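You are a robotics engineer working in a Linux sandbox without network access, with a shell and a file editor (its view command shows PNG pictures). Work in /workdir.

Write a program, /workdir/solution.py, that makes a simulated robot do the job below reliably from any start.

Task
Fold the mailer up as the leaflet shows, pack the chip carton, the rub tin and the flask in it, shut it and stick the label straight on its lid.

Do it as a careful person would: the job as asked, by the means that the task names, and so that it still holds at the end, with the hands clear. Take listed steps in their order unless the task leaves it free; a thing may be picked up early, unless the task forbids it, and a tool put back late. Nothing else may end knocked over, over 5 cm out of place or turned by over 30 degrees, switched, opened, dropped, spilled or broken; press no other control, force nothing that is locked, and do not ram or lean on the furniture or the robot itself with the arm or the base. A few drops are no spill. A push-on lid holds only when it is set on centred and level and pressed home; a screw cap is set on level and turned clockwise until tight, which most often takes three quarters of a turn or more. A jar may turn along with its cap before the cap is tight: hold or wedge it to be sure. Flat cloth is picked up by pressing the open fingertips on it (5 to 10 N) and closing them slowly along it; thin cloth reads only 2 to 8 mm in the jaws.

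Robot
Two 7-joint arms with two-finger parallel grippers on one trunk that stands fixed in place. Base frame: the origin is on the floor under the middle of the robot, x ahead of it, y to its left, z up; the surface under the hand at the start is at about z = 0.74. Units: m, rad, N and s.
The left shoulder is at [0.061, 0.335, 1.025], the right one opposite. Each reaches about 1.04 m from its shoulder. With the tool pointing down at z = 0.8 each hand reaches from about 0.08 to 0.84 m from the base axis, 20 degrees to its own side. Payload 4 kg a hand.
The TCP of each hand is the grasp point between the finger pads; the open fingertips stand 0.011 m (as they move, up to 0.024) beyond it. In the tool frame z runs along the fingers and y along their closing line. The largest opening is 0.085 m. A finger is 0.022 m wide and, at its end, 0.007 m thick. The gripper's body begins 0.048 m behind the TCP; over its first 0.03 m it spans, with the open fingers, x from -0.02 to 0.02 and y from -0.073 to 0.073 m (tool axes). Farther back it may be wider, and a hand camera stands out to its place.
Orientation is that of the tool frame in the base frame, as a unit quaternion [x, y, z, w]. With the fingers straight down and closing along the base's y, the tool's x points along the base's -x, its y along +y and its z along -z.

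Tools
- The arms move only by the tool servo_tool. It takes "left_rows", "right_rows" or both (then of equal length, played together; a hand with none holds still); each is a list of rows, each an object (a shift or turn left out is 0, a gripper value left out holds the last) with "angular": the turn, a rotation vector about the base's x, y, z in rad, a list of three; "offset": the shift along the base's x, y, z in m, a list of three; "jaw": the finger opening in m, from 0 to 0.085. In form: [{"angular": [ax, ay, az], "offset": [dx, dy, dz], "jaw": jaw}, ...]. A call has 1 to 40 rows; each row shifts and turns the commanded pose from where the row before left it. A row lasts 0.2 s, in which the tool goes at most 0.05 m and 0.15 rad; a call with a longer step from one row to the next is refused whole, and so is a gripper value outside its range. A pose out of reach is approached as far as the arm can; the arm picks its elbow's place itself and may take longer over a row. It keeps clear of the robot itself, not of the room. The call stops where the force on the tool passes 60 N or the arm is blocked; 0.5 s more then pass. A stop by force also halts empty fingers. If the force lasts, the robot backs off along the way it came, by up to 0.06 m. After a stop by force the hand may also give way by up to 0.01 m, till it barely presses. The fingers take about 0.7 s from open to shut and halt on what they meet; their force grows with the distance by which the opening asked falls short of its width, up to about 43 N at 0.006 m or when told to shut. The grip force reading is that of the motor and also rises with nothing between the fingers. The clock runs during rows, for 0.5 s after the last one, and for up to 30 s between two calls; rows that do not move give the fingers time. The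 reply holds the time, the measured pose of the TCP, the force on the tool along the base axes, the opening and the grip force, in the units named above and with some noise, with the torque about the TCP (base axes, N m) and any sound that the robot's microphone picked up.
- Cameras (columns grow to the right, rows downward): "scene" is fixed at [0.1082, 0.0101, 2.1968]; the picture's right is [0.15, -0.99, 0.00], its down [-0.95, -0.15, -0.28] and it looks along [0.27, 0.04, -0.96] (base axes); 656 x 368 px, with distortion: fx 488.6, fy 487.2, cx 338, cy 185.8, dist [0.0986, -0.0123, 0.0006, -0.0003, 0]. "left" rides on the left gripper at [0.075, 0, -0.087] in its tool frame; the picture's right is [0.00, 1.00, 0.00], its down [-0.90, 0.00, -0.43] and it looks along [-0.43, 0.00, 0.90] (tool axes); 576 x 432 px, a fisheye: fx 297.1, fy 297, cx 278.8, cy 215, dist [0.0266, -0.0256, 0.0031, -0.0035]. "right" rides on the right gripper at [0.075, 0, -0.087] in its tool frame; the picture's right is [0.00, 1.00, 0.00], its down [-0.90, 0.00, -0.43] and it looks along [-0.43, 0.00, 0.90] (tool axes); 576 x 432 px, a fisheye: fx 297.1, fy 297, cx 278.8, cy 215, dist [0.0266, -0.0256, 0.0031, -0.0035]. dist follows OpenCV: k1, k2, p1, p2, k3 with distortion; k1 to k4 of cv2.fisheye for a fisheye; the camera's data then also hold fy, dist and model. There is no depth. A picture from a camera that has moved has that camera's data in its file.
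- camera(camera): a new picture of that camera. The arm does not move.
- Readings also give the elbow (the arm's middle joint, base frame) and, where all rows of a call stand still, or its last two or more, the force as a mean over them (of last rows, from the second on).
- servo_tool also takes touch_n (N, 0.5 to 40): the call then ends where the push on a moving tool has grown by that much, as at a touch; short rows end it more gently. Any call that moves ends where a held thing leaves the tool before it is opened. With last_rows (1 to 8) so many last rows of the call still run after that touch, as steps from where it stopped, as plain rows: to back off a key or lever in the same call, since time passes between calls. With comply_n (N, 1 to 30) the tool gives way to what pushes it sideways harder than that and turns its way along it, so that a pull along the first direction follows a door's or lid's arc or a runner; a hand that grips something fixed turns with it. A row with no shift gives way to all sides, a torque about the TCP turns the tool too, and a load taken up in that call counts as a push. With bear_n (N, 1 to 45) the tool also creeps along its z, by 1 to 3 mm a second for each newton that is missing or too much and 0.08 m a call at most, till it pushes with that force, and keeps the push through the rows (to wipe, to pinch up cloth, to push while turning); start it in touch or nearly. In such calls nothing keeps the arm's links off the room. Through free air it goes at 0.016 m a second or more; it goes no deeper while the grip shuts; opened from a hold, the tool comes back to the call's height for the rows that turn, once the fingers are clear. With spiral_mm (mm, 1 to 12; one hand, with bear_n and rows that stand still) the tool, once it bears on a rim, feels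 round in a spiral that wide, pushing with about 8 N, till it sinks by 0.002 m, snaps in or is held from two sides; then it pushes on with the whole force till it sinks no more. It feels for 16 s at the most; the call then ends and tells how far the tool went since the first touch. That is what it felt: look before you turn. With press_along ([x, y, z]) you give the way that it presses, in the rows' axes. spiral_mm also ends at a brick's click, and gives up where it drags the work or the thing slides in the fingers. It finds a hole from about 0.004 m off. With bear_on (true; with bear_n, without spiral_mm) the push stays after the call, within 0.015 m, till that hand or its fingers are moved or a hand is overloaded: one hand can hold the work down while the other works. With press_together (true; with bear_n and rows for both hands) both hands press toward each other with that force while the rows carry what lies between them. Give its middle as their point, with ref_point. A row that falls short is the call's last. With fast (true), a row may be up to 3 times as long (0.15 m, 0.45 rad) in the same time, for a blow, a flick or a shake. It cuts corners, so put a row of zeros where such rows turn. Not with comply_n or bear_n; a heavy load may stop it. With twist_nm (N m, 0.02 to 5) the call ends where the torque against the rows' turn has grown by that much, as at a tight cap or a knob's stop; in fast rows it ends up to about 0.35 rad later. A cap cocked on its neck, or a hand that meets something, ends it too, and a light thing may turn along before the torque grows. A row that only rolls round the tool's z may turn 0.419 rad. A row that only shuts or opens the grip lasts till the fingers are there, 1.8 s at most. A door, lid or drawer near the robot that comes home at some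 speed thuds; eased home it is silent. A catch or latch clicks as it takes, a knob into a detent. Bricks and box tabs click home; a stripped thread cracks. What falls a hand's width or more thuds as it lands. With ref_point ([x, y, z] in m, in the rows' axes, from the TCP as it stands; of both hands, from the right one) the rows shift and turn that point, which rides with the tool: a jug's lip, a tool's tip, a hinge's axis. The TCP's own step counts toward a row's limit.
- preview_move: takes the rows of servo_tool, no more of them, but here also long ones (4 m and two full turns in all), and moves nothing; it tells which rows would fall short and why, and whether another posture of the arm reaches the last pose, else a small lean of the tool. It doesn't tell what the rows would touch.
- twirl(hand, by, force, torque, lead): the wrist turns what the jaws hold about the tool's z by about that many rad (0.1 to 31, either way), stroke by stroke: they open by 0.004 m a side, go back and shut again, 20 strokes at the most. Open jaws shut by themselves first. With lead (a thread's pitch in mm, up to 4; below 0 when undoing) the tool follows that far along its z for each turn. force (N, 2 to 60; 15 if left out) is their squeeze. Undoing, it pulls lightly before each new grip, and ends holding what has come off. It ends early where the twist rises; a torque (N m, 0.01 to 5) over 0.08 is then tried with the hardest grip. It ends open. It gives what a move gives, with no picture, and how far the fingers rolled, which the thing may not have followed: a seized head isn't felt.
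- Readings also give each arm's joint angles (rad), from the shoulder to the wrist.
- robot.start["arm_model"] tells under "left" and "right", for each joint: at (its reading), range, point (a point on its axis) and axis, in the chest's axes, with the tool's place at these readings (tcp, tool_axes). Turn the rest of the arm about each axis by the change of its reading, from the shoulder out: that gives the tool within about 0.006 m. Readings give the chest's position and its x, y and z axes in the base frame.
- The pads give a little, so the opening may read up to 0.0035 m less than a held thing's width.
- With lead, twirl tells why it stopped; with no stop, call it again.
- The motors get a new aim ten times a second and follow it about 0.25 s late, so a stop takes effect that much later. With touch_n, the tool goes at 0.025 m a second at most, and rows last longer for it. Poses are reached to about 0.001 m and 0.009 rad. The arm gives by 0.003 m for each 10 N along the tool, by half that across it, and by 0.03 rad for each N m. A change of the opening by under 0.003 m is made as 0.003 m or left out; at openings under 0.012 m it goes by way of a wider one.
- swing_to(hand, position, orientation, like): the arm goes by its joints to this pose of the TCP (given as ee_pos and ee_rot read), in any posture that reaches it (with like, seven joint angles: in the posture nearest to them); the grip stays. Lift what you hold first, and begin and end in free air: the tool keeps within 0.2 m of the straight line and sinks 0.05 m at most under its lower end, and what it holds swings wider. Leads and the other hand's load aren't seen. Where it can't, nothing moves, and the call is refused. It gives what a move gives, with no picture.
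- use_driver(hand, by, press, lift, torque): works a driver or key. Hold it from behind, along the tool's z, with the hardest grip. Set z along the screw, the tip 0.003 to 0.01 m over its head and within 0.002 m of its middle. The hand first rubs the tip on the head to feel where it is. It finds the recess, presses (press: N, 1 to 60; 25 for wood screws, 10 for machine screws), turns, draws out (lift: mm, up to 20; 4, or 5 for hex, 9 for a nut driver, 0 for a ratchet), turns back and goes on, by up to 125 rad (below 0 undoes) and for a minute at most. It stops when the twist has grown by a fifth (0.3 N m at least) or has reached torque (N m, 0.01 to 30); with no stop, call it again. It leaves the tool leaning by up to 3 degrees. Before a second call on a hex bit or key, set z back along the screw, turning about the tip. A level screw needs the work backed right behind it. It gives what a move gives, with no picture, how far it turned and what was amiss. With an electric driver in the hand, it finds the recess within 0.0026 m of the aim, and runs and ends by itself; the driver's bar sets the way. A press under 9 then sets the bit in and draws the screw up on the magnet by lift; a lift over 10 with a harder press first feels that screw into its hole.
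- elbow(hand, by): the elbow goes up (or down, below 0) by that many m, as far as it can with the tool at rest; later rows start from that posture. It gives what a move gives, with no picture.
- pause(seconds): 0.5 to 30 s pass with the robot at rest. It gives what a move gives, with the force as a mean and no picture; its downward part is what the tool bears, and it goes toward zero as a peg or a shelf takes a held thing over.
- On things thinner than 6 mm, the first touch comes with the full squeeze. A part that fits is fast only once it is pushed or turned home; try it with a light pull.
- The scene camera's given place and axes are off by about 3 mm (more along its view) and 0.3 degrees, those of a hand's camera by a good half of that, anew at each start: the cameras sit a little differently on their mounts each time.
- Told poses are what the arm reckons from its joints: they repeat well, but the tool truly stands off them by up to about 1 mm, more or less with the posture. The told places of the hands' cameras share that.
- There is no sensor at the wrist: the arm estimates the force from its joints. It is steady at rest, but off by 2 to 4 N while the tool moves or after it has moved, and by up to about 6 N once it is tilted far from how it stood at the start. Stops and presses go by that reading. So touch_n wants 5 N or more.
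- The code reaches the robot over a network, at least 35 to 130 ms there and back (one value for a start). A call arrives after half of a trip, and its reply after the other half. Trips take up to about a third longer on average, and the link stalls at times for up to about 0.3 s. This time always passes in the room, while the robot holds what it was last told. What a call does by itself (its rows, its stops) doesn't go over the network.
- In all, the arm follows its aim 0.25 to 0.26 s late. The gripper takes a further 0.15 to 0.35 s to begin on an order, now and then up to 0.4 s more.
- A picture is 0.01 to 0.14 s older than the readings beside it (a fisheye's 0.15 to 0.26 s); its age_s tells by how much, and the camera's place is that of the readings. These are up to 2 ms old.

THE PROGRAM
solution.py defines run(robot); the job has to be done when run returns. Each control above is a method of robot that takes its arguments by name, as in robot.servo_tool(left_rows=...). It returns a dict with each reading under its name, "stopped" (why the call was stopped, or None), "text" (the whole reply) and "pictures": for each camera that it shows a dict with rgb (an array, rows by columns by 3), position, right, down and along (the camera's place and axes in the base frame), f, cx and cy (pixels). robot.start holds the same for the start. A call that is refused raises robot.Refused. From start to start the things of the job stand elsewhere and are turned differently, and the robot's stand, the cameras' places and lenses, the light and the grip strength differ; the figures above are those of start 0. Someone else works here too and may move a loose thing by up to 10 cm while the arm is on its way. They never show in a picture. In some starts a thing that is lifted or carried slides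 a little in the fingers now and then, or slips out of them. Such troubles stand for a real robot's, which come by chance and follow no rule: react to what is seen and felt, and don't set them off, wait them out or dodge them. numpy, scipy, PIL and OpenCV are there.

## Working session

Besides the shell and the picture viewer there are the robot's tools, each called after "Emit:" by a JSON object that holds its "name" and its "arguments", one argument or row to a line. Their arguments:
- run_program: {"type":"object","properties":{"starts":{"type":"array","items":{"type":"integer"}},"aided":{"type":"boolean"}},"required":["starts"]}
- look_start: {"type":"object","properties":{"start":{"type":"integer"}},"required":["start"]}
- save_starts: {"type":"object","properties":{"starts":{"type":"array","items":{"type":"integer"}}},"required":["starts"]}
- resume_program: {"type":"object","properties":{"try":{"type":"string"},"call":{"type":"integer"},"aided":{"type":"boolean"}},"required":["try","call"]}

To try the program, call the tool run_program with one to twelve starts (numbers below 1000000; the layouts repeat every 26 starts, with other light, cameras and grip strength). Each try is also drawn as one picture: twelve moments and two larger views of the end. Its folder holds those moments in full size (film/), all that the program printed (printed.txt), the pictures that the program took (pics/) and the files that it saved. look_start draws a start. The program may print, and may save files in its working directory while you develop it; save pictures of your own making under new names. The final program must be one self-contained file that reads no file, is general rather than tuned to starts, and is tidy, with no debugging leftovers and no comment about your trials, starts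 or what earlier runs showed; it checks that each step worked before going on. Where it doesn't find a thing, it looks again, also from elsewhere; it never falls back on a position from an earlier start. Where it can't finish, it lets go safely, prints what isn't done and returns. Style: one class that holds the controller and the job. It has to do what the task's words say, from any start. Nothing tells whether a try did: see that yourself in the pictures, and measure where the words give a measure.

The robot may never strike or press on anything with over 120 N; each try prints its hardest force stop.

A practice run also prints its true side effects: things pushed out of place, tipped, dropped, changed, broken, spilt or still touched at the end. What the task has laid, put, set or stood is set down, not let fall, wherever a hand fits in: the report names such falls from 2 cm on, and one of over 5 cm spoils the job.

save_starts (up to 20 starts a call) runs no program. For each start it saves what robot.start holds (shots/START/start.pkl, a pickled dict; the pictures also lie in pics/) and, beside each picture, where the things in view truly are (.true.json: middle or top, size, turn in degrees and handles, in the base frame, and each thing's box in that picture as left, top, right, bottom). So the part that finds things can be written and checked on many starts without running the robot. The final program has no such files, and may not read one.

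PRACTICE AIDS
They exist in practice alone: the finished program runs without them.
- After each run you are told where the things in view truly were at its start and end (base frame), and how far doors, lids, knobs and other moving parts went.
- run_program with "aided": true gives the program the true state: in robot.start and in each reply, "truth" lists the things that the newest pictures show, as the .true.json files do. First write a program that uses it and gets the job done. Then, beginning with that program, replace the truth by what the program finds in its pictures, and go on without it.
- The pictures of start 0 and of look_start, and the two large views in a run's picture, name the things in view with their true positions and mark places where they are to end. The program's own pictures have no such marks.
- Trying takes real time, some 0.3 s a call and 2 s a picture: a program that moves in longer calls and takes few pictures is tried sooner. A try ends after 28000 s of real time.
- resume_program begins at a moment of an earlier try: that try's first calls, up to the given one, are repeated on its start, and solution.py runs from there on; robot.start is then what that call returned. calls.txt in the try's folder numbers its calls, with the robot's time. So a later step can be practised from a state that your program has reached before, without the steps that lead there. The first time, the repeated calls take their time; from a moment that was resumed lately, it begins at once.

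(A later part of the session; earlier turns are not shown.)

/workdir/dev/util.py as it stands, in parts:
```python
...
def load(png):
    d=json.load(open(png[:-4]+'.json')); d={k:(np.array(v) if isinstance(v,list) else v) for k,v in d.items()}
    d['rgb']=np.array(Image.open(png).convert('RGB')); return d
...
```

```bash
cd /workdir; cat dev/util.py; cat dev/mk.sh; cat dev/dry.py; cat dev/L; cat dev/mont.py; cat dev/clear.py; cat solution.py | tail -40; ls runs | tail -30
```

```text
import numpy as np, cv2, json, pickle
from PIL import Image
def load(png):
    d=json.load(open(png[:-4]+'.json')); d={k:(np.array(v) if isinstance(v,list) else v) for k,v in d.items()}
    d['rgb']=np.array(Image.open(png).convert('RGB')); return d
def project(pic,P):
    P=np.asarray(P,float); Q=P-pic['position']
    x,y,z=Q@pic['right'],Q@pic['down'],Q@pic['along']
    k=pic.get('dist',np.zeros(5))
    if pic.get('model')=='fisheye':
        r=np.hypot(x,y)+1e-12; t=np.arctan2(r,z); t2=t*t
        s=t*(1+t2*(k[0]+t2*(k[1]+t2*(k[2]+t2*k[3]))))/r
        u,v=x*s,y*s
    else:
        a,b=x/z,y/z; r2=a*a+b*b; s=1+r2*(k[0]+r2*(k[1]+r2*k[4]))
        u=a*s+2*k[2]*a*b+k[3]*(r2+2*a*a); v=b*s+k[2]*(r2+2*b*b)+2*k[3]*a*b
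    return np.stack([pic['f']*u+pic['cx'],pic.get('fy',pic['f'])*v+pic['cy']],-1)
def rect(pic,o,ex,ey,w,h,res):
    """plane view: centre o, picture right ex, picture down ey"""
    u=(np.arange(int(w/res))+.5)*res-w/2; v=(np.arange(int(h/res))+.5)*res-h/2
    P=np.asarray(o)+u[None,:,None]*np.asarray(ex)+v[:,None,None]*np.asarray(ey)
    m=project(pic,P).astype(np.float32)
    return cv2.remap(pic['rgb'],m[...,0],m[...,1],cv2.INTER_CUBIC)
#!/bin/bash
cat /workdir/dev/core.py /workdir/dev/ops.py - > /workdir/solution.py
"""runs solution.py against a kinematic stand-in to catch plain errors"""
import sys,pickle,json,os,numpy as np
from scipy.spatial.transform import Rotation as Rot
s=sys.argv[1] if len(sys.argv)>1 else '8'
src=open('/workdir/solution.py').read(); os.chdir('/tmp'); G={}; exec(compile(src,'solution.py','exec'),G)
class R:
    class Refused(Exception): pass
    def __init__(s_):
        st=pickle.load(open(f'/workdir/shots/{s}/start.pkl','rb')); T={}
        for c in ['scene','left','right']:
            for t in json.load(open(f'/workdir/shots/{s}/pics/000_{c}.true.json'))['things']: T[t['name']]=t
        st['truth']=list(T.values()); st['text']=''; st['stopped']=None; s_.start=st; s_.now=dict(st); s_.c=G['Core'].__new__(G['Core']); s_.c.model=st['arm_model']
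    def servo_tool(s_,**k):
        n=dict(s_.now)
        for h in ('left','right'):
            rows=k.get(h+'_rows') or []; p=np.array(n[h+'_ee_pos']); Rm=Rot.from_quat(n[h+'_ee_rot']); path=[]
            assert len(rows)<=40
            for r in rows:
                assert np.linalg.norm(r.get('offset',0))<=0.05 and 0<=r.get('jaw',0)<=0.085
                p=p+r.get('offset',0); Rm=Rot.from_rotvec(r.get('angular',[0,0,0]))*Rm; n[h+'_opening']=r.get('jaw',n[h+'_opening']); path.append((p,Rm.as_matrix(),0))
            if rows:
                q=s_.c.follow(h,path,n[h+'_joint angles']); n[h+'_joint angles']=q[-1]; n[h+'_ee_pos']=p; n[h+'_ee_rot']=Rm.as_quat(); m=len(rows)
                over=np.abs(q).max(0)-G['LIMITS']
                if over.max()>0: G['log']('   OVER',h,np.round(over,2))
        n['time']+=0.2*m+0.7; s_.now=n; return n
    def swing_to(s_,hand,position,orientation,like):
        n=dict(s_.now); n[hand+'_ee_pos']=position; n[hand+'_ee_rot']=orientation; n[hand+'_joint angles']=like; s_.now=n; return n
    def pause(s_,seconds): s_.now['time']+=seconds; return s_.now
    def camera(s_,camera): return s_.now
G['run'](R())
#!/bin/bash
d=$(ls -d /workdir/runs/* | tail -${1:-1} | head -1); echo $d; cat $d/log.txt
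import sys,glob,numpy as np
from PIL import Image
d=sorted(glob.glob('/workdir/runs/*'))[-1] if len(sys.argv)<4 else glob.glob('/workdir/runs/%s*'%sys.argv[3])[0]
fs=[f for f in sorted(glob.glob(d+'/pics/*.png'),key=lambda f:int(f.split('/')[-1].split('_')[0])) if any(k in f.split('/')[-1] for k in sys.argv[1].split(','))][-int(sys.argv[2]):]
ims=[np.array(Image.open(f).convert('RGB')) for f in fs]; H=max(i.shape[0] for i in ims); W=max(i.shape[1] for i in ims); n=min(len(ims),3 if len(ims)!=4 else 2)
out=np.zeros((H*((len(ims)+n-1)//n),W*n,3),np.uint8)
for k,i in enumerate(ims): out[k//n*H:k//n*H+i.shape[0],k%n*W:k%n*W+i.shape[1]]=i
Image.fromarray(out).save('/workdir/pics/m.png'); print([f.split('/')[-1] for f in fs])
import os; _d=os.getcwd(); os.chdir('/tmp')
exec(open('/workdir/dev/core.py').read()); exec(open('/workdir/dev/ops.py').read()); os.chdir(_d)
from scipy.spatial import cKDTree
from functools import lru_cache
def slab(z0,z1,x,y,step=0.003):
    """surface points; x(z),y(z) give intervals; z from the TCP"""
    pts=[]
    for z in np.linspace(z0,z1,int(abs(z1-z0)/step)+2):
        (a,b),(c,d)=x(z),y(z); xs=np.linspace(a,b,int((b-a)/step)+2); ys=np.linspace(c,d,int((d-c)/step)+2)
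        g=np.array([(u,v,z) for u in xs for v in ys]); 
        pts.append(g if z in(z0,z1) else g[(g[:,0]==a)|(g[:,0]==b)|(g[:,1]==c)|(g[:,1]==d)])
    return np.vstack(pts)
def cyl(z0,z1,r): return np.array([(r*np.cos(a),r*np.sin(a),z) for z in np.arange(z1,z0,0.004) for a in np.arange(0,6.28,0.1)])
FIX={'body':np.vstack([cyl(-0.1,-0.31,0.045)[lambda: 0] if 0 else cyl(-0.13,-0.31,0.045),cyl(-0.085,-0.13,0.038)]),
 'box':slab(-0.082,-0.12,lambda z:(-0.055,-0.03),lambda z:(-0.02,0.02)),
 'cam':np.vstack([slab(-0.083,-0.115,lambda z:(0.068,0.1),lambda z:(-0.015,0.015)),slab(-0.13,-0.16,lambda z:(0.03,0.075),lambda z:(-0.045,0.045),0.005)])}
@lru_cache(None)
def gripper(j):
    t=tip_length(j); w=0.055+0.018*j/0.085; m=[1,-1,1]
    f=slab(t,t-0.037,lambda z:(-0.011,0.011),lambda z:(j/2,j/2+np.interp(t-z,[0,0.005],[0.007,0.012])),0.002)
    xs=lambda z:np.interp(-z,[0.013,0.045,0.06],[0.013,0.015,0.019])*np.array([-1,1])
    l=slab(t-0.037,-0.085,xs,lambda z:(j/2*np.interp(-z,[0.037-t,0.048,0.0485],[1,0.4,0]),np.interp(-z,[0.037-t,0.058,0.075,0.085],[j/2+0.012,w,w,0.04])))
    return dict(FIX,f1=f,f2=f*m,link=np.vstack([l,l*m]))
RES=0.001; MAP={}
for n,p in PANELS.items():
    im=np.zeros((900,900),np.uint8); cv2.fillPoly(im,[np.round((np.array(p[3])+0.45)/RES*16).astype(np.int32)],1,shift=4)
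    MAP[n]=cv2.distanceTransform(1-im,cv2.DIST_L2,5)*RES
def cloud(w):
    tip,R,j=w; p=tip-R[:,2]*tip_length(j); return {k:v@R.T+p for k,v in gripper(round(j,3)).items()}
def check(tag,path,angles,other=None,limit=0.006):
    """angles: dict or list of dicts"""
    worst={}
    tree=cKDTree(np.vstack(list(cloud(other).values()))) if other is not None else None
    for i,w in enumerate(path):
        F=fold(angles[i] if isinstance(angles,list) else angles)
        for part,pts in cloud(w).items():
            d={'table':pts[:,2].min()}
            if tree is not None: d['hand']=tree.query(pts[::5],distance_upper_bound=0.1)[0].min()-0.025
            for n,(R,t) in F.items():
                q=(pts-t)@R; ij=np.clip(np.round((q[:,:2]+0.45)/RES).astype(int),0,899)
                a=MAP[n][ij[:,1],ij[:,0]]; b=np.abs(q[:,2]-0.0015)-0.0015
                inside=a==0
                x=np.where(inside,b,np.hypot(a,np.maximum(b,0))).min()
                if x<0 and inside.any():
                    near=np.hypot(a,b)<0.004; x=-min(0.0015+0*x,1)-0.001*(inside&(b<0.001)).sum()**0.5*0 if (q[inside&(b<0.004),2]>0.003).any() and (q[inside&(b<0.004),2]<0).any() else x
                d[n]=x
            for n,x in d.items():
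                if x<limit: worst.setdefault((part,n),[]).append((x,i))
    print(tag,len(path),'; '.join('%s/%s %.0f@%d(%d-%d)'%(a,b,min(v)[0]*1000,min(v)[1],v[0][1],v[-1][1]) for (a,b),v in worst.items()))
        path.append(straddle(s,f,k,min(0.085,np.linalg.norm(d)+np.interp(T,[70,85],[0.02,0]))))
    return path
def both(s,f,b):
    d=b-f; return straddle(s,f,np.degrees(np.arctan2(-d[2],d[1])),np.linalg.norm(d))
def shut(c,s):
    h=HANDS[s]; path=tuck_path(s,40,113); p,R,j=path[0]
    c.travel(h,(p+0.02*Z,R,j),0.25,path)
    c.run(h,tuck_path(s,40,72),0.06,'tuck'); c.run(h,tuck_path(s,72,95),0.04,'tuck'); c.run(h,tuck_path(s,95,113),0.04,'tuck'); c.pic(h)
    c.run(h,[both(s,*roof(L,113)) for L in span(55,63,2)],0.03,'enter'); c.pic(h)
    path=[]; p,R,j0=c.here(h); k0=np.degrees(np.arctan2(-R[1,2],-R[2,2]))
    for L in span(63,90,2):
        b=roof(L,113)[1]; k=np.interp(L,[63,80],[k0,0]); jaw=np.interp(L,[63,76],[j0,0.085])
        path.append(straddle(s,b-vec(0,cosd(k),-sind(k))*jaw,k,jaw))
    c.run(h,path[:8],0.03,'shut'); c.run(h,path[8:],0.03,'shut'); c.shift(h,-0.004*Z,0.02,'press'); c.pic(h)
    c.shift(h,0.01*Z,0.02); c.shift(h,0.06*Z,0.05); c.pic(h)

def label_grip(phi,slope,edge,back=0.0,jaw=0.0,tilt=0.0):
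    """pinch on the label's near edge (its middle at edge), the label sloping down away from it"""
    d=vec(-sind(phi),cosd(phi),0); R=tool(d*cosd(tilt)-Z*sind(tilt),np.cross(Z,d)); S=turn(X,-slope)
    tip=vec(np.interp(phi,[20,45,90],[0,0.028,0.028]),0.019-0.011*sind(phi),0)
    return (edge+S@(tip-back*R[:,2]),S@R,jaw)
def setframe(c,t):
    c.C=vec(*t['centre'][:2],0.74); c.yaw=t['yaw']; c.M=turn(Z,c.yaw)
def take_label(c,phi):
    h='right'; setframe(c,c.T['label']); e=vec(0,-0.048,0.075)
    G=lambda *a,**k: label_grip(phi,*a,**k)
    peel=[G(35*t,e+vec(0,0.014*t*t,0.045*t),tilt=8*(1-t)) for t in np.linspace(0,1,6)]+[G(35,e+vec(0,0.02,0.09))]
    c.travel(h,G(0,e,0.04,0.024,8),0.14,[G(0,e,0,0.024,8)]+peel)
    c.run(h,[G(0,e,0,0.024,8)],0.06); c.pic(h); c.grip(h,0); log(c.T['label'])
    c.run(h,peel[:4],0.03,'peel'); c.pic('scene'); log(c.T['label']); c.run(h,peel[4:],0.03,'peel'); c.pic('scene'); c.pic(h); log(c.T['label'],c.T.get('label feeder'))
def run(robot):
    c=Core(robot); m=dict(c.T['mailer']); c.C=vec(0,0,0.74); c.M=np.eye(3); c.yaw=0; out=[]
    def pic(h,tag): p=c.pic(h); out.append((tag,h,p,{k:v for k,v in c.now.items() if k not in('pictures','truth')}))
    P=lambda y,cam,x=0.52,z=0.31:(vec(x,y,z),lean(cam),0.085)
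    c.travel('right',P(-0.40,-Y),0.25); c.travel('left',P(0.17,-Y),0.25); pic('left','in'); pic('right','out')
    c.travel('left',P(0.48,Y),0.25); c.travel('right',P(-0.1,Y),0.25); pic('left','out'); pic('right','in')
    x,y=min(m['centre'][0],0.58),m['centre'][1]
    for h,s in (('right',-1),('left',1)):
        c.travel(h,P(y,-s*Y,x,0.2),0.2); pic(h,'c1'); c.travel(h,P(y,s*Y,x,0.2),0.2); pic(h,'c2'); c.travel(h,P(s*0.45,s*Y),0.25)
    pickle.dump((out,c.T),open('survey.pkl','wb'))
029_start17
030_start17
031_start17
032_start17
033_start17
034_start17
035_start17
036_start17
037_start17
038_start17
039_start17
040_start17
041_start17
042_start17
043_start17
044_start17
045_start17
046_start17
047_start17
048_start17
049_start17
050_start17
051_start17
052_start17
054_start1
054_start12
054_start15
054_start20
054_start23
054_start9
```

```bash
cd /workdir; ls runs/054_start1 runs/054_start1/pics; python - <<'E'
import pickle,json
d=pickle.load(open('runs/054_start1/survey.pkl','rb'))
print(len(d[0])); 
for k,v in d[1].items(): print(k,v)
for t in d[0]: print(t[0],t[1],t[2]['position'],t[2]['along'])
E
ls shots/0 shots/0/pics; for r in 042 044 047 051 052 053; do ls -d runs/${r}_*; done
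```

```text
runs/054_start1:
calls.txt
film
film.png
log.txt
pics
printed.txt
solution.py
survey.pkl

runs/054_start1/pics:
000_left.json
000_left.png
000_right.json
000_right.png
000_scene.json
000_scene.png
004_left.json
004_left.png
005_right.json
005_right.png
010_left.json
010_left.png
011_right.json
011_right.png
013_right.json
013_right.png
016_right.json
016_right.png
020_left.json
020_left.png
023_left.json
023_left.png
8
mailer {'name': 'mailer', 'centre': [0.512, 0.053, 0.741], 'size': [0.196, 0.118, 0.003], 'yaw': -96.0, 'tilt': 0, 'foot_top_z': [0.74, 0.743]}
chip carton {'name': 'chip carton', 'centre': [0.749, 0.39, 0.748], 'size': [0.095, 0.052, 0.016], 'yaw': -63.0, 'tilt': 0, 'foot_top_z': [0.74, 0.756]}
inside {'name': 'mailer inside', 'top': [0.516, 0.053, 0.743], 'size': [0.152, 0.091], 'yaw': -96.0}
rub tin {'name': 'rub tin', 'centre': [0.567, 0.402, 0.748], 'size': [0.091, 0.055, 0.016], 'yaw': -135.0, 'tilt': 0, 'foot_top_z': [0.74, 0.756]}
flask {'name': 'flask', 'centre': [0.802, 0.208, 0.748], 'size': [0.099, 0.046, 0.016], 'yaw': 166.0, 'tilt': 0, 'foot_top_z': [0.74, 0.756]}
label {'name': 'label', 'centre': [0.659, -0.302, 0.815], 'size': [0.092, 0.096, 0.0], 'yaw': -97.0, 'tilt': 0, 'foot_top_z': [0.814, 0.816]}
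left inner wall {'name': 'mailer left inner wall', 'centre': [0.533, 0.263, 0.741], 'handles': [[0.536, 0.291, 0.741]], 'moves': 'turns', 'axis': [1.0, -0.1, 0.0], 'pivot': [0.53, 0.229, 0.741], 'now': 0.0, 'shut_open': [90.0, 0.0]}
left wall top {'name': 'mailer left wall top', 'centre': [0.529, 0.225, 0.741], 'moves': 'turns', 'axis': [1.0, -0.1, 0.0], 'pivot': [0.529, 0.222, 0.741], 'now': 0.0, 'shut_open': [90.0, 0.0]}
left outer wall {'name': 'mailer left outer wall', 'centre': [0.525, 0.187, 0.741], 'moves': 'turns', 'axis': [1.0, -0.1, 0.0], 'pivot': [0.522, 0.151, 0.741], 'now': -0.0, 'shut_open': [90.0, 0.0]}
left front ear {'name': 'mailer left front ear', 'centre': [0.432, 0.183, 0.741], 'handles': [[0.437, 0.203, 0.741]], 'moves': 'turns', 'axis': [1.0, -0.1, 0.0], 'pivot': [0.427, 0.157, 0.741], 'now': -0.0, 'shut_open': [90.0, 0.0]}
left back ear {'name': 'mailer left back ear', 'centre': [0.617, 0.165, 0.741], 'handles': [[0.615, 0.186, 0.741]], 'moves': 'turns', 'axis': [1.0, -0.1, 0.0], 'pivot': [0.616, 0.138, 0.741], 'now': 0.0, 'shut_open': [90.0, 0.0]}
right wall top {'name': 'mailer right wall top', 'centre': [0.495, -0.119, 0.741], 'moves': 'turns', 'axis': [-1.0, 0.1, 0.0], 'pivot': [0.496, -0.115, 0.741], 'now': 0.0, 'shut_open': [90.0, 0.0], 'old': True}
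right inner wall {'name': 'mailer right inner wall', 'centre': [0.492, -0.157, 0.741], 'handles': [[0.489, -0.184, 0.741]], 'moves': 'turns', 'axis': [-1.0, 0.1, 0.0], 'pivot': [0.495, -0.122, 0.741], 'now': 0.0, 'shut_open': [90.0, 0.0]}
right outer wall {'name': 'mailer right outer wall', 'centre': [0.499, -0.08, 0.741], 'moves': 'turns', 'axis': [-1.0, 0.1, 0.0], 'pivot': [0.503, -0.044, 0.741], 'now': -0.0, 'shut_open': [90.0, 0.0], 'old': True}
right front ear {'name': 'mailer right front ear', 'centre': [0.408, -0.058, 0.741], 'handles': [[0.41, -0.079, 0.741]], 'moves': 'turns', 'axis': [-1.0, 0.1, 0.0], 'pivot': [0.408, -0.032, 0.741], 'now': -0.0, 'shut_open': [90.0, 0.0], 'old': True}
left lid wing {'name': 'mailer left lid wing', 'centre': [0.71, 0.148, 0.741], 'handles': [[0.724, 0.174, 0.741]], 'moves': 'turns', 'axis': [1.0, -0.1, 0.0], 'pivot': [0.706, 0.122, 0.741], 'now': 0.0, 'shut_open': [90.0, 0.0], 'old': True}
label feeder {'name': 'label feeder', 'centre': [0.694, -0.307, 0.777], 'size': [0.12, 0.118, 0.075], 'yaw': -97.0, 'tilt': 0, 'foot_top_z': [0.74, 0.815]}
front wall {'now': np.float64(0.0)}
back wall {'now': np.float64(0.0)}
lid {'name': 'mailer lid', 'centre': [0.699, 0.035, 0.741], 'moves': 'turns', 'axis': [-0.1, -1.0, 0.0], 'pivot': [0.642, 0.041, 0.741], 'now': -0.0, 'shut_open': [90.0, 0.0], 'old': True}
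right back ear {'name': 'mailer right back ear', 'centre': [0.593, -0.077, 0.741], 'handles': [[0.587, -0.097, 0.741]], 'moves': 'turns', 'axis': [-1.0, 0.1, 0.0], 'pivot': [0.598, -0.05, 0.741], 'now': 0.0, 'shut_open': [90.0, 0.0], 'old': True}
right lid wing {'name': 'mailer right lid wing', 'centre': [0.688, -0.078, 0.741], 'handles': [[0.696, -0.106, 0.741]], 'moves': 'turns', 'axis': [-1.0, 0.1, 0.0], 'pivot': [0.689, -0.051, 0.741], 'now': 0.0, 'shut_open': [90.0, 0.0], 'old': True}
in left [0.5191 0.0955 1.1464] [-0.0024  0.4318 -0.9019]
out right [ 0.5198 -0.4741  1.1481] [ 1.000e-04  4.295e-01 -9.031e-01]
out left [0.5198 0.5553 1.1462] [ 0.0011 -0.4339 -0.901 ]
in right [ 0.5206 -0.0236  1.1477] [-0.0031 -0.4342 -0.9008]
c1 right [0.5127 0.1292 1.0378] [-0.0033 -0.4343 -0.9008]
c2 right [ 0.5118 -0.0214  1.0387] [-0.0014  0.4287 -0.9035]
c1 left [ 0.5125 -0.022   1.0362] [-0.0024  0.4265 -0.9045]
c2 left [0.5119 0.1284 1.0365] [-2.000e-04 -4.295e-01 -9.030e-01]
shots/0:
pics
start.pkl

shots/0/pics:
000_left.json
000_left.png
000_left.true.json
000_right.json
000_right.png
000_right.true.json
000_scene.json
000_scene.png
000_scene.true.json
runs/042_start17
runs/044_start17
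runs/047_start17
runs/051_start17
runs/052_start17ls: cannot access 'runs/053_*': No such file or directory
```

View /workdir/start0/pics/000_scene.png

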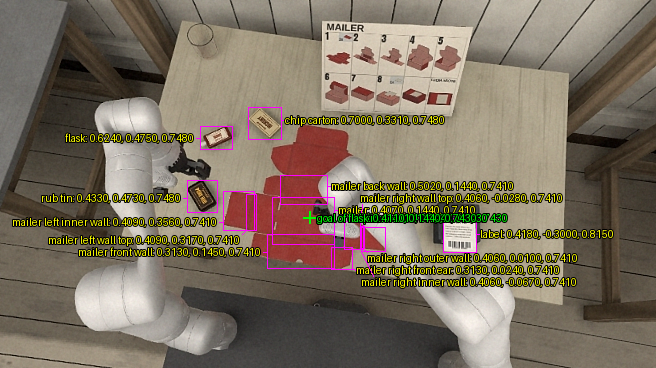

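```bash
cd /workdir; ls pics | head -50; tail -32 runs/052_start17/solution.py; cat runs/052_start17/log.txt | tail -40; ls runs/054_start*/survey.pkl; python dev/mont.py left,right 8 054_start1
```

```text
a.png
all0.png
all1.png
all2.png
b.png
grip.png
grip2.png
m.png
tiles.png
        b=roof(L,113)[1]; k=np.interp(L,[63,80],[k0,0]); jaw=np.interp(L,[63,76],[j0,0.085])
        path.append(straddle(s,b-vec(0,cosd(k),-sind(k))*jaw,k,jaw))
    c.run(h,path[:8],0.03,'shut'); c.run(h,path[8:],0.03,'shut'); c.shift(h,-0.004*Z,0.02,'press'); c.pic(h)
    c.shift(h,0.01*Z,0.02); c.shift(h,0.06*Z,0.05); c.pic(h)

def label_grip(phi,slope,edge,back=0.0,jaw=0.0,tilt=0.0):
    """pinch on the label's near edge (its middle at edge), the label sloping down away from it"""
    d=vec(-sind(phi),cosd(phi),0); R=tool(d*cosd(tilt)-Z*sind(tilt),np.cross(Z,d)); S=turn(X,-slope)
    tip=vec(np.interp(phi,[20,45,90],[0,0.028,0.028]),0.019-0.011*sind(phi),0)
    return (edge+S@(tip-back*R[:,2]),S@R,jaw)
def setframe(c,t):
    c.C=vec(*t['centre'][:2],0.74); c.yaw=t['yaw']; c.M=turn(Z,c.yaw)
def take_label(c,phi):
    h='right'; setframe(c,c.T['label']); e=vec(0,-0.048,0.075)
    G=lambda *a,**k: label_grip(phi,*a,**k)
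    peel=[G(35*t,e+vec(0,0.014*t*t,0.045*t),tilt=8*(1-t)) for t in np.linspace(0,1,6)]+[G(35,e+vec(0,0.02,0.09))]
    c.travel(h,G(0,e,0.04,0.024,8),0.14,[G(0,e,0,0.024,8)]+peel)
    c.run(h,[G(0,e,0,0.024,8)],0.06); c.pic(h); c.grip(h,0); log(c.T['label'])
    c.run(h,peel[:4],0.03,'peel'); c.pic('scene'); log(c.T['label']); c.run(h,peel[4:],0.03,'peel'); c.pic('scene'); c.pic(h); log(c.T['label'],c.T.get('label feeder'))
def run(robot):
    c=Core(robot); c.C=vec(0.541,0.03,0.74); c.yaw=-90; c.M=turn(Z,-90); h='right'
    def G(slope,edge,**k):
        p,R,j=label_grip(40,slope,edge,**k); n=turn(X,-slope)@Z
        return p,turn(n,-10)@R,j
    def E(v,z): return vec(0.025,v,0.074+z)
    c.run(h,[G(35,E(-0.02,0.085))],0.05); c.pic('left'); log(c.T['label'])
    c.run(h,[G(35,E(-0.02,0.066))],0.03); c.pic('left'); log(c.T['label'])
    c.run(h,[G(35,E(-0.027,0.055)),G(33,E(-0.034,0.04)),G(30,E(-0.039,0.026))],0.03); c.pic('left'); log(c.T['label'])
    R=lean(-X,-25,0)
    c.travel('left',(vec(0.005,0.03,0.09),R,0.0),0.11); c.run('left',[(vec(0.005,0.03,0.068),R,0.0)],0.02,touch_n=6); log(c.T['label'])
    c.grip(h,0.014); c.pic(h); c.run(h,[G(30,E(-0.039,0.026),back=0.04,jaw=0.014)],0.02); c.pic(h); c.shift(h,vec(0.08,-0.03,0.05)); c.pic('left'); log(c.T['label'])
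    c.shift('left',0.06*Z);c.pic('left'); log(c.T['label'])
2 616s  r(47,-10,152) e(0,-0,-0) F(-0,-2,2)  | bw=91 fw=89 liw=98 llw=100 low=90 lwt=82 l=91 row=90 rwt=82 tf=88
3 pic left bw=91 fw=89 liw=98 llw=100 low=90 lwt=82 l=91 riw=98 row=90 rwt=82 tf=88
{'name': 'label', 'centre': [0.556, -0.003, 0.859], 'size': [0.092, 0.096, 0.0], 'yaw': -88.0, 'tilt': 47, 'foot_top_z': [0.817, 0.901]}
4 618s  r(47,-10,133) e(-0,-0,-1) F(-1,-1,2)  | 
5 pic left bw=91 fw=89 liw=98 llw=100 low=90 lwt=82 l=91 riw=98 row=90 rwt=82 tf=88
{'name': 'label', 'centre': [0.56, -0.001, 0.847], 'size': [0.092, 0.096, 0.0], 'yaw': -94.0, 'tilt': 40, 'foot_top_z': [0.811, 0.882]}
6 620s  r(47,-29,94) e(0,-0,-1) F(-1,1,4)  | 
7 pic left bw=91 fw=89 liw=98 llw=100 low=90 lwt=82 l=91 riw=98 row=90 rwt=82 tf=89
{'name': 'label', 'centre': [0.552, -0.001, 0.828], 'size': [0.092, 0.096, 0.0], 'yaw': -101.0, 'tilt': 14, 'foot_top_z': [0.814, 0.842]}
8 626s travel l(5,30,90) e(-0,0,-0) F(-0,1,1)  | 
   q 0.6,0.8,0.4,1.5,-0.9,1.0,-1.3 sw-16
9 628s  l(5,30,80) e(0,0,12) F(-0,2,3) TOUCH | 
{'name': 'label', 'centre': [0.551, -0.001, 0.827], 'size': [0.092, 0.096, 0.0], 'yaw': -100.0, 'tilt': 18, 'foot_top_z': [0.813, 0.842]}
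10 629s grip r(47,-28,93) e(0,0,-1) F(-1,-1,1) o14  | 
11 pic right bw=91 fw=89 liw=98 llw=100 low=90 lwt=82 l=91 riw=98 row=90 rwt=82 tf=88
12 632s  r(60,-40,100) e(-13,15,-9) F(-1,-1,2) o14  right hand out of reach, approached as far as the arm can: row 6 (row 6: joint 4 at its end (1 is at the shoulder); short by 0.003 m and 0.0 rad) | 
('right', [-0.14, 1.449, -1.152, 2.531, -0.223, -1.644, 2.449])
runs/054_start1/survey.pkl
runs/054_start12/survey.pkl
runs/054_start20/survey.pkl
['000_left.png', '000_right.png', '004_left.png', '005_right.png', '010_left.png', '011_right.png', '013_right.png', '016_right.png']
```

View /workdir/pics/m.png

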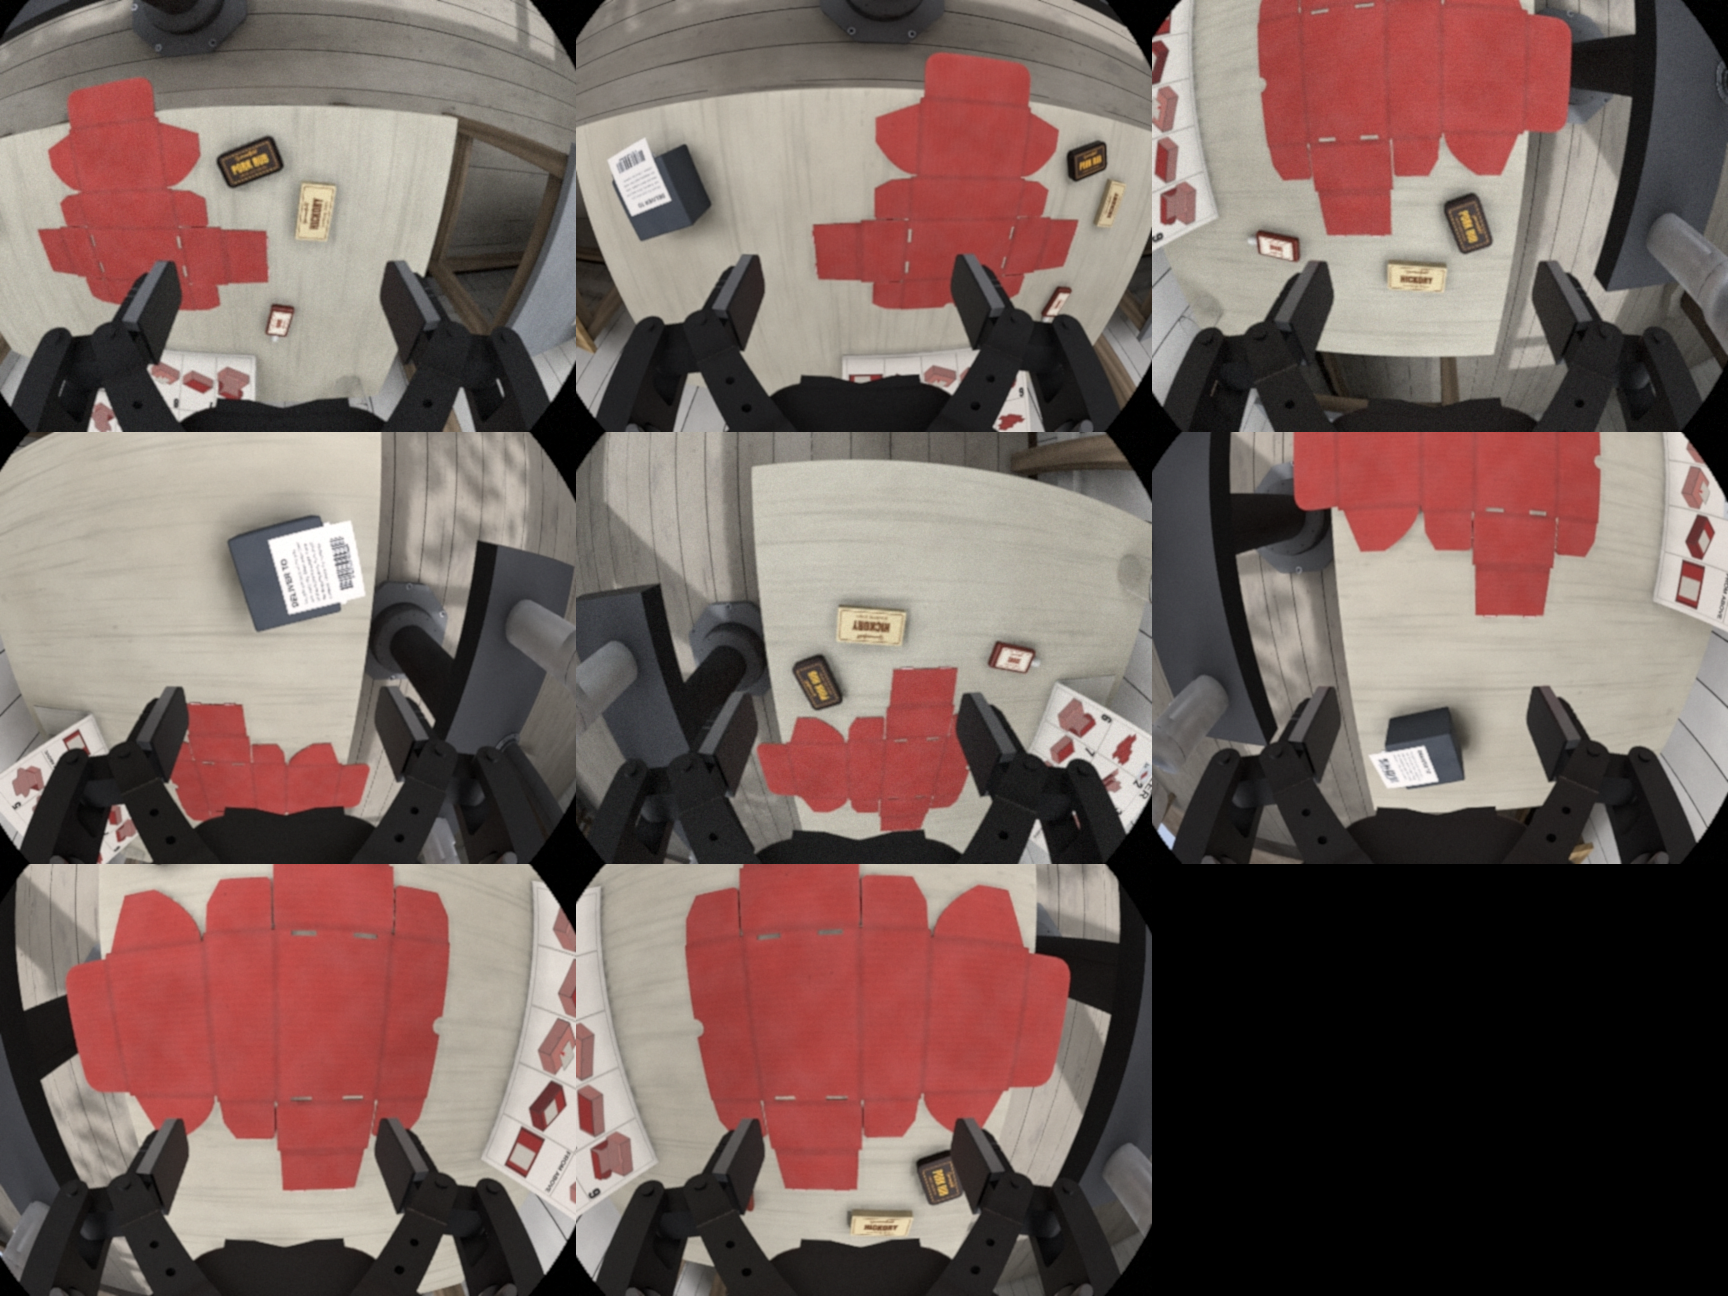

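```bash
cd /workdir; for s in 1 12 20 15 9 23; do echo == $s; cat runs/054_start$s/log.txt | cut -c1-150| head -14; tail -3 runs/054_start$s/printed.txt; done
```

```text
== 1
1 8s travel r(520,-400,309) e(-0,1,-1) F(-1,1,-0) o85  | M(512,53,0) y-96 t0
   q 0.1,0.4,0.4,1.4,-0.2,1.4,-1.3 sw-10
2 11s travel l(520,171,310) e(-0,1,-0) F(0,1,0) o85  | M(512,53,0) y-96 t0
   q 0.0,0.5,-0.6,1.2,0.3,1.5,1.0 sw19
3 pic left M(512,53,0) y-96 t0
4 pic right M(512,53,0) y-96 t0
5 17s travel l(521,480,309) e(1,0,-1) F(-0,-0,1) o85  | M(512,53,0) y-96 t0
   q -0.2,0.4,0.2,1.3,-0.1,1.4,-1.2 sw-3
6 23s travel r(520,-99,309) e(0,1,-1) F(0,0,-1) o85  | M(512,53,0) y-96 t0
   q 0.3,0.5,-0.3,1.1,0.1,1.5,1.0 sw10
7 pic left M(512,53,0) y-96 t0
8 pic right M(512,53,0) y-96 t0
9 25s travel r(512,53,199) e(0,0,-1) F(-0,-1,-2) o85  | M(512,53,0) y-96 t0
   q 0.6,0.8,-0.3,1.0,0.2,1.4,0.8 sw12
== 12
1 8s travel r(520,-402,309) e(0,-2,-1) F(2,0,-1) o85  | M(522,-122,0) y128 t0
   q -0.2,0.4,-0.0,1.3,0.0,1.4,-1.4 sw1
2 11s travel l(520,170,310) e(0,-0,-0) F(-1,0,0) o85  | M(522,-122,0) y128 t0
   q 0.2,0.4,-0.3,1.3,0.1,1.5,1.1 sw9
3 pic left M(522,-122,0) y128 t0
4 pic right M(522,-122,0) y128 t0
5 17s travel l(520,480,310) e(0,0,-0) F(1,1,1) o85  | M(522,-122,0) y128 t0
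   q -0.0,0.4,0.5,1.3,-0.2,1.5,-1.1 sw-11
6 23s travel r(520,-101,308) e(0,-1,-2) F(2,-2,-1) o85  | M(522,-122,0) y128 t0
   q 0.1,0.6,-0.8,1.1,0.4,1.5,0.8 sw29
7 pic left M(522,-122,0) y128 t0
8 pic right M(522,-122,0) y128 t0
9 25s travel r(522,-124,198) e(0,-2,-2) F(1,-0,-0) o85  | M(522,-122,0) y128 t0
   q 0.0,0.7,-0.7,1.4,0.4,1.2,0.8 sw27
== 20
   cost 0.12, via rest 0.00 sw25
1 6s to rest r(269,-40,171) e(-1,0,1) F(1,-0,1) o85  | M(525,121,0) y-11 t0
2 11s swing r(270,-40,170) e(0,0,-0) F(0,-1,0) o85  | M(525,121,0) y-11 t0
3 15s travel r(520,-400,310) e(-0,-0,-0) F(0,-0,-0) o85  | M(525,121,0) y-11 t0
   q -0.6,0.5,-0.8,1.3,0.3,1.5,-1.7 sw24
4 22s travel l(519,171,311) e(-1,1,1) F(-1,-0,-0) o85  | M(525,121,0) y-11 t0
   q 0.1,0.5,-0.4,1.3,0.2,1.5,1.1 sw12
5 pic left M(525,121,0) y-11 t0
6 pic right M(525,121,0) y-11 t0
7 28s travel l(519,481,311) e(-1,1,1) F(2,-1,-2) o85  | M(525,121,0) y-11 t0
   q -0.1,0.4,0.4,1.3,-0.1,1.5,-1.1 sw-9
8 34s travel r(520,-99,310) e(-0,1,-0) F(1,-1,-0) o85  | M(525,121,0) y-11 t0
   q -0.1,0.8,-1.4,1.1,0.8,1.8,0.5 sw61
9 pic left M(525,121,0) y-11 t0
== 15
1 8s travel r(520,-400,311) e(-0,0,0) F(0,2,-0) o85  | M(635,78,0) y91 t0
   q 0.2,0.4,0.6,1.4,-0.2,1.4,-1.2 sw-14
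2 11s travel l(519,170,309) e(-1,-0,-1) F(-1,2,2) o85  | M(635,78,0) y91 t0
   q 2.9,-0.6,2.1,1.3,0.5,1.5,0.9 sw34
3 pic left M(635,78,0) y91 t0
4 pic right M(635,78,0) y91 t0
5 17s travel l(519,479,310) e(-1,-1,-0) F(0,0,1) o85  | M(635,78,0) y91 t0
   q 2.4,-0.5,2.6,1.3,0.2,1.5,-1.4 sw14
6 23s travel r(520,-100,311) e(-0,0,1) F(1,1,-0) o85  | M(635,78,0) y91 t0
   q 0.4,0.5,-0.1,1.1,0.1,1.5,1.1 sw6
7 pic left M(635,78,0) y91 t0
8 pic right M(635,78,0) y91 t0
9 26s travel r(580,79,201) e(0,1,1) F(-0,-0,-1) o85  | M(635,78,0) y91 t0
   q 0.6,1.0,-0.1,0.6,0.1,1.6,0.9 sw9
    log(*[(h,self.now[h+'_joint angles']) for h in rows]); raise RuntimeError('reach')
                                                           ^^^^^^^^^^^^^^^^^^^^^^^^^^^
RuntimeError: reach
== 9
1 8s travel r(520,-401,311) e(-0,-1,1) F(-1,-0,-2) o85  | M(371,14,0) y-92 t0
   q 0.3,0.4,0.8,1.4,-0.3,1.5,-1.1 sw-20
   cost 0.20, via rest 0.01 sw26
2 14s to rest l(-46,90,265) e(224,130,95) F(0,0,-1) o85  left hand out of reach, approached as far as the arm can: row 23 (row 23: the arm would meet 
('left', [1.869, -0.063, -0.106, 2.025, -0.003, 1.182, -2.342])
    log(*[(h,self.now[h+'_joint angles']) for h in rows]); raise RuntimeError('reach')
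                                                           ^^^^^^^^^^^^^^^^^^^^^^^^^^^
RuntimeError: reach
== 23
1 8s travel r(520,-399,311) e(0,1,1) F(-2,-0,1) o85  | M(699,47,0) y93 t0
   q 0.0,0.4,0.3,1.3,-0.1,1.4,-1.3 sw-5
   cost 0.23, via rest 0.01 sw26
2 14s to rest l(-11,83,255) e(259,123,85) F(1,0,1) o85  left hand out of reach, approached as far as the arm can: row 25 (row 25: the arm would meet t
('left', [1.958, -0.07, 0.099, 2.065, 0.01, 1.15, -1.813])
    log(*[(h,self.now[h+'_joint angles']) for h in rows]); raise RuntimeError('reach')
                                                           ^^^^^^^^^^^^^^^^^^^^^^^^^^^
RuntimeError: reach
```

```bash
cd /workdir; for r in $(ls runs | head -8); do echo == $r; sed -n '/^def run/,$p' runs/$r/solution.py | cut -c1-170 | head -16; done 2>/dev/null | head -90
```

```text
== 003_start0
def run(robot):
    b=B(robot)
    print([m for m in dir(robot) if not m.startswith('_')])
    b.go('left',[0.35,0.55,1.05])
    print(b.last['text'])
    b.go('right',[0.35,-0.4,1.05])
    r=b.pic('scene'); print(r['text'])
    b.go('right',[0.5,0.13,0.98],down(0,-20)); b.pic('right')
    b.go('right',[0.42,0.02,0.82],down(0,-20)); b.pic('right')
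    b.go('right',[0.36,0.14,0.82],down(0,-20)); b.pic('right')
    b.go('right',[0.62,0.14,0.85],down(0,-20)); b.pic('right')
    b.go('right',[0.62,0.05,0.98],down(0,25)); b.pic('right')
    b.go('right',[0.70,0.10,0.93],down(0,25)); b.pic('right')
    b.go('right',[0.70,0.0,0.93],down(0,25)); b.pic('right')
    b.go('right',[0.70,-0.1,0.93],down(0,25)); b.pic('right')
    b.go('right',[0.42,-0.3,0.9],down(0,-10)); b.pic('right')
== 004_start0
def run(robot):
    b=B(robot)
    b.go('left',[0.35,0.55,1.05])
    b.go('right',[0.35,-0.4,1.05])
    b.go('right',[0.5,0.13,0.98],down(0,-20)); b.pic('right')
    r=robot.preview_move(right_rows=[dict(offset=[0,0.2,-0.1])]); print(r)
    r=robot.preview_move(right_rows=[dict(offset=[0.1,0.0,-0.1])]); print(r)
    b.go('right',[0.42,0.02,0.84],down(0,0)); b.pic('right')
    b.go('right',[0.36,0.14,0.84],down(0,0)); b.pic('right')
    b.go('right',[0.62,0.14,0.85],down(0,0)); b.pic('right')
    b.go('right',[0.62,0.05,0.98],down(0,25)); b.pic('right')
    b.go('right',[0.78,0.10,0.93],down(0,35)); b.pic('right')
    b.go('right',[0.78,0.0,0.93],down(0,35)); b.pic('right')
    b.go('right',[0.78,-0.1,0.93],down(0,35)); b.pic('right')
== 005_start8
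def run(robot):
    c=Core(robot); c.frame()
    c.swing('left',[0.45,0.45,0.98],down(0))
    c.swing('right',[0.45,-0.45,0.98],down(0))
    c.pic('scene')
    for u,v in ((0.15,-0.07),(0.15,0.08),(0.1,0.2),(0,0.28),(0,-0.08),(0,0.05)):
        R=turn(Y,20)@down(0)
        c.go('right',c.at(u,v,0.2)-R@[0.075,0,-0.087],R); c.pic('right')
    c.go('right',c.at(0.15,-0.12,0.1),down(0),jaw=0)
    c.pic('scene')
    R=down(0)
    for u,v,jaw in ((0.2,-0.12,0.0),(0.05,0,0.0),(0.05,0,0.04),(0.04,0,0.085)):
        c.go('right',*c.tcp(c.at(u,v,0.012),R,jaw),jaw=jaw)
        c.go('right',jaw=jaw)
        c.go('right',*c.tcp(c.at(u,v,-0.005),R,jaw),speed=0.008,touch_n=5,tag='touch')
        log('tip',c.pose('right')[0][2]-tip_length(jaw))
== 006_start8
def run(robot):
    c=Core(robot); c.frame(); U,V=c.U,c.V
    c.swing('left',[0.45,0.40,0.98],down(0))
    c.swing('right',[0.45,-0.40,0.98],down(0))
    c.pic('scene')
    RL=tool(turn(V,-25)@-Z,-V); RR=tool(-Z,-V)
    log(RL[:,2],U)
    c.move(left=[c.tcp(c.at(-0.05,0.02,0.08),RL)+(0,),c.tcp(c.at(-0.05,0.02,0.012),RL)],right=[c.tcp(c.at(0.06,-0.15,0.12),RR)+(0,),c.tcp(c.at(0.06,-0.146,0.01),RR)])
    c.go('left',bear_n=15,bear_on=True,press_along=[0,0,-1],tag='hold')
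    c.go('right',*c.tcp(c.at(0.06,-0.146,-0.003),RR),speed=0.01,touch_n=5,tag='table')
    c.go('right',c.aim['right'][0]+0.0005*Z,tag='up')
    c.go('right',c.aim['right'][0]+0.012*V,speed=0.008,touch_n=5,tag='edge')
    c.pic('right')
    p0=c.aim['right'][0]; log('edge at v',(p0-c.C)@V+0.011)
    L=0.0703
    c.go('right',p0+0.0015*V,tag='press')
== 007_start8
def run(robot):
    c=Core(robot); U,V=c.U,c.V
    c.swing('left',[0.45,0.40,0.98],down(0))
    c.swing('right',[0.45,-0.40,0.98],down(0))
    c.pic('scene')
    RL=tool(turn(V,-25)@-Z,-V); RR=tool(-Z,-V)
    c.move(left=[c.tcp(c.at(-0.05,0.02,0.08),RL)+(0,),c.tcp(c.at(-0.05,0.02,0.010),RL)],right=[c.tcp(c.at(0.06,-0.15,0.12),RR)+(0,),c.tcp(c.at(0.06,-0.146,0.01),RR)])
    c.hold('left')
    c.go('right',*c.tcp(c.at(0.06,-0.146,-0.003),RR),speed=0.01,touch_n=5,tag='table')
    c.go('right',c.aim['right'][0]+0.0005*Z,tag='up')
    c.go('right',c.aim['right'][0]+0.012*V,speed=0.008,touch_n=5,tag='edge')
    p0=c.aim['right'][0]; log('edge at v',(p0-c.C)@V+0.011)
    L=0.0703
    c.go('right',p0+0.003*V,tag='press')
    for th in (3,6,10,15,20,30,45,60,75,90):
        t=np.radians(th)
== 008_start8
def run(robot):
    c=Core(robot); U,V=c.U,c.V
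    c.swing('left',[0.45,0.40,0.98],down(0))
    c.swing('right',[0.45,-0.40,0.98],down(0))
    c.pic('scene')
    RL=tool(turn(U,-15)@-Z,V); RR=tool(-Z,-V)
```

```bash
cd /workdir; grep -l -i -E "drag|slide|spin" runs/*/log.txt | head; grep -h -i -E " (drag|slide|spin)" runs/0[012]*/log.txt | cut -c1-200 | head -20; python - <<'E'
import json,glob
for s in range(26):
    T={}
    for f in glob.glob(f'shots/{s}/pics/*.true.json'):
        for t in json.load(open(f))['things']: T[t['name']]=t
    g=lambda n: ('%.2f,%5.2f,%4d'%(*T[n]['centre'][:2],T[n]['yaw']) if n in T else '      -        ')
    print(s,'|'.join(g(n) for n in ('mailer','chip carton','rub tin','flask','label')))
E
```

```text
runs/011_start17/log.txt
runs/012_start17/log.txt
runs/040_start17/log.txt
runs/041_start17/log.txt
runs/042_start17/log.txt
12.4 drag r(23,-25,2) e(-4.1,2.2,-0.9) F(-4,2,10) o86.8  |  M(7,-4,0) y-1 t0
12.4 drag r(34,-0,2) e(-5.1,2.3,-1.1) F(-5,-1,12) o86.8  |  M(17,-0,0) y1 t0
19.4 drag r(-1,0,3) e(38.8,-3.3,0.5) F(2,0,3) o85.7 in row 3 (right hand): the force on the tool passed its limit at 60 N (the readings are from after the stop) stops so far: 1, the hardest at 60 N | 
28.5 drag r(0,29,2) e(-2.4,-1.3,0.0) F(-1,-5,12)  stops so far: 1, the hardest at 60 N |  M(-1,13,0) y0 t0
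39.7 drag r(205,-49,1) e(-0.1,4.4,-1.1) F(0,6,10) o85.7  stops so far: 1, the hardest at 60 N |  M(0,0,1) y-9 t0
47.9 drag r(210,-3,2) e(-1.4,-1.3,-1.0) F(-1,-0,10) o87.6  stops so far: 1, the hardest at 60 N | 
56.7 drag r(134,35,2) e(-2.1,3.4,-1.1) F(-2,3,11) o86.8  stops so far: 1, the hardest at 60 N |  M(2,-2,1) y-8 t0
65.7 drag r(203,50,1) e(-0.2,-4.5,-1.3) F(1,-11,26) o86.8  stops so far: 1, the hardest at 60 N |  M(-0,-3,1) y10 t0
76.0 drag r(0,4,5) e(-0.4,3.5,-0.3) F(3,1,13) o86.1  stops so far: 1, the hardest at 60 N | 
0 0.41, 0.14, -90|0.70, 0.33,  56|0.43, 0.47,-138|0.62, 0.47, 126|0.42,-0.30, -84
1 0.51, 0.05, -96|0.75, 0.39, -63|0.57, 0.40,-135|0.80, 0.21, 166|0.66,-0.30, -97
2 0.51,-0.01, -83|0.72, 0.25,-122|0.48, 0.43, -77|0.70, 0.36,  19|0.49,-0.42, -92
3 0.42,-0.05, -80|0.42, 0.34, 123|0.75, 0.34, -72|0.73, 0.15, 161|0.61,-0.38, -88
4 0.53,-0.06,-130|0.70, 0.25, -51|0.40, 0.31,   2|0.58, 0.30, -66|0.41,-0.37, -86
5 0.51,-0.05,  46|0.78, 0.16,-125|0.47, 0.28,-110|0.59, 0.24,  76|0.42,-0.42, -98
6 0.46, 0.07, -79|0.50, 0.45, 164|0.38, 0.44,  38|0.57, 0.34, -32|0.49,-0.36,-103
7 0.44,-0.17,-111|0.55, 0.31, 117|0.45, 0.13, 119|0.62, 0.15,-140|0.66,-0.43,-125
8 0.51, 0.03, -93|0.44, 0.45,-140|0.57, 0.51,  16|0.68, 0.24,  16|0.46,-0.29, -82
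9 0.37, 0.01, -92|0.38, 0.42,  -9|0.53, 0.40, 166|0.63, 0.23,-114|0.37,-0.33, -89
10 0.45, 0.07,-116|0.51, 0.46,  92|0.40, 0.47, 129|0.61, 0.44,-115|0.50,-0.27, -84
11 0.46, 0.02, -74|0.46, 0.54,   4|0.33, 0.31, -78|0.62, 0.29,  23|0.53,-0.29,-117
12 0.52,-0.12, 128|0.41, 0.21,  55|0.29, 0.16,  93|0.60, 0.18, 173|0.42,-0.48, -79
13 0.58,-0.17,-143|0.50, 0.14,  32|0.53, 0.39,  26|0.66, 0.15,  97|0.51,-0.50, -94
14 0.51, 0.01,-101|0.51, 0.43,-110|0.70, 0.43,-172|0.67, 0.29, -45|0.66,-0.26, -75
15 0.64, 0.08,  91|0.54, 0.40, 175|0.46, 0.30, 111|0.79, 0.34, -11|0.47,-0.41, -75
16 0.45,-0.05, -55|0.42, 0.41, -88|0.31, 0.23,  13|0.48, 0.28, 155|0.43,-0.35,-121
17 0.43, 0.03, -86|0.53, 0.37,  33|0.61, 0.51, 135|0.70, 0.33,  78|0.46,-0.36, -58
18 0.49,-0.01,-154|0.57, 0.26, -34|0.36, 0.38,  68|0.70, 0.24, 133|0.44,-0.36, -82
19 0.51,-0.18,  64|0.42, 0.21, -95|0.33, 0.29, -93|0.53, 0.32,  84|0.34,-0.49, -77
20 0.53, 0.12, -11|0.37, 0.47,-160|0.36, 0.32,  67|0.53, 0.55, 104|0.55,-0.20, -91
21 0.42, 0.03,-102|0.75, 0.31, 159|0.49, 0.40, 150|0.63, 0.22, 173|0.62,-0.31,-125
22 0.43, 0.08, -69|0.47, 0.40,-160|0.36, 0.53, -98|0.65, 0.38, -18|0.62,-0.29,-129
23 0.70, 0.05,  93|0.47, 0.30,-174|0.42, 0.18,-128|0.61, 0.38,  97|0.57,-0.37, -78
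24 0.60, 0.06,-169|0.76, 0.30,   3|0.43, 0.41, -94|0.55, 0.31, 123|0.66,-0.36, -66
25 0.51,-0.01,-115|0.76, 0.33,  36|0.51, 0.25,-140|0.73, 0.18,  92|0.66,-0.40, -60
```

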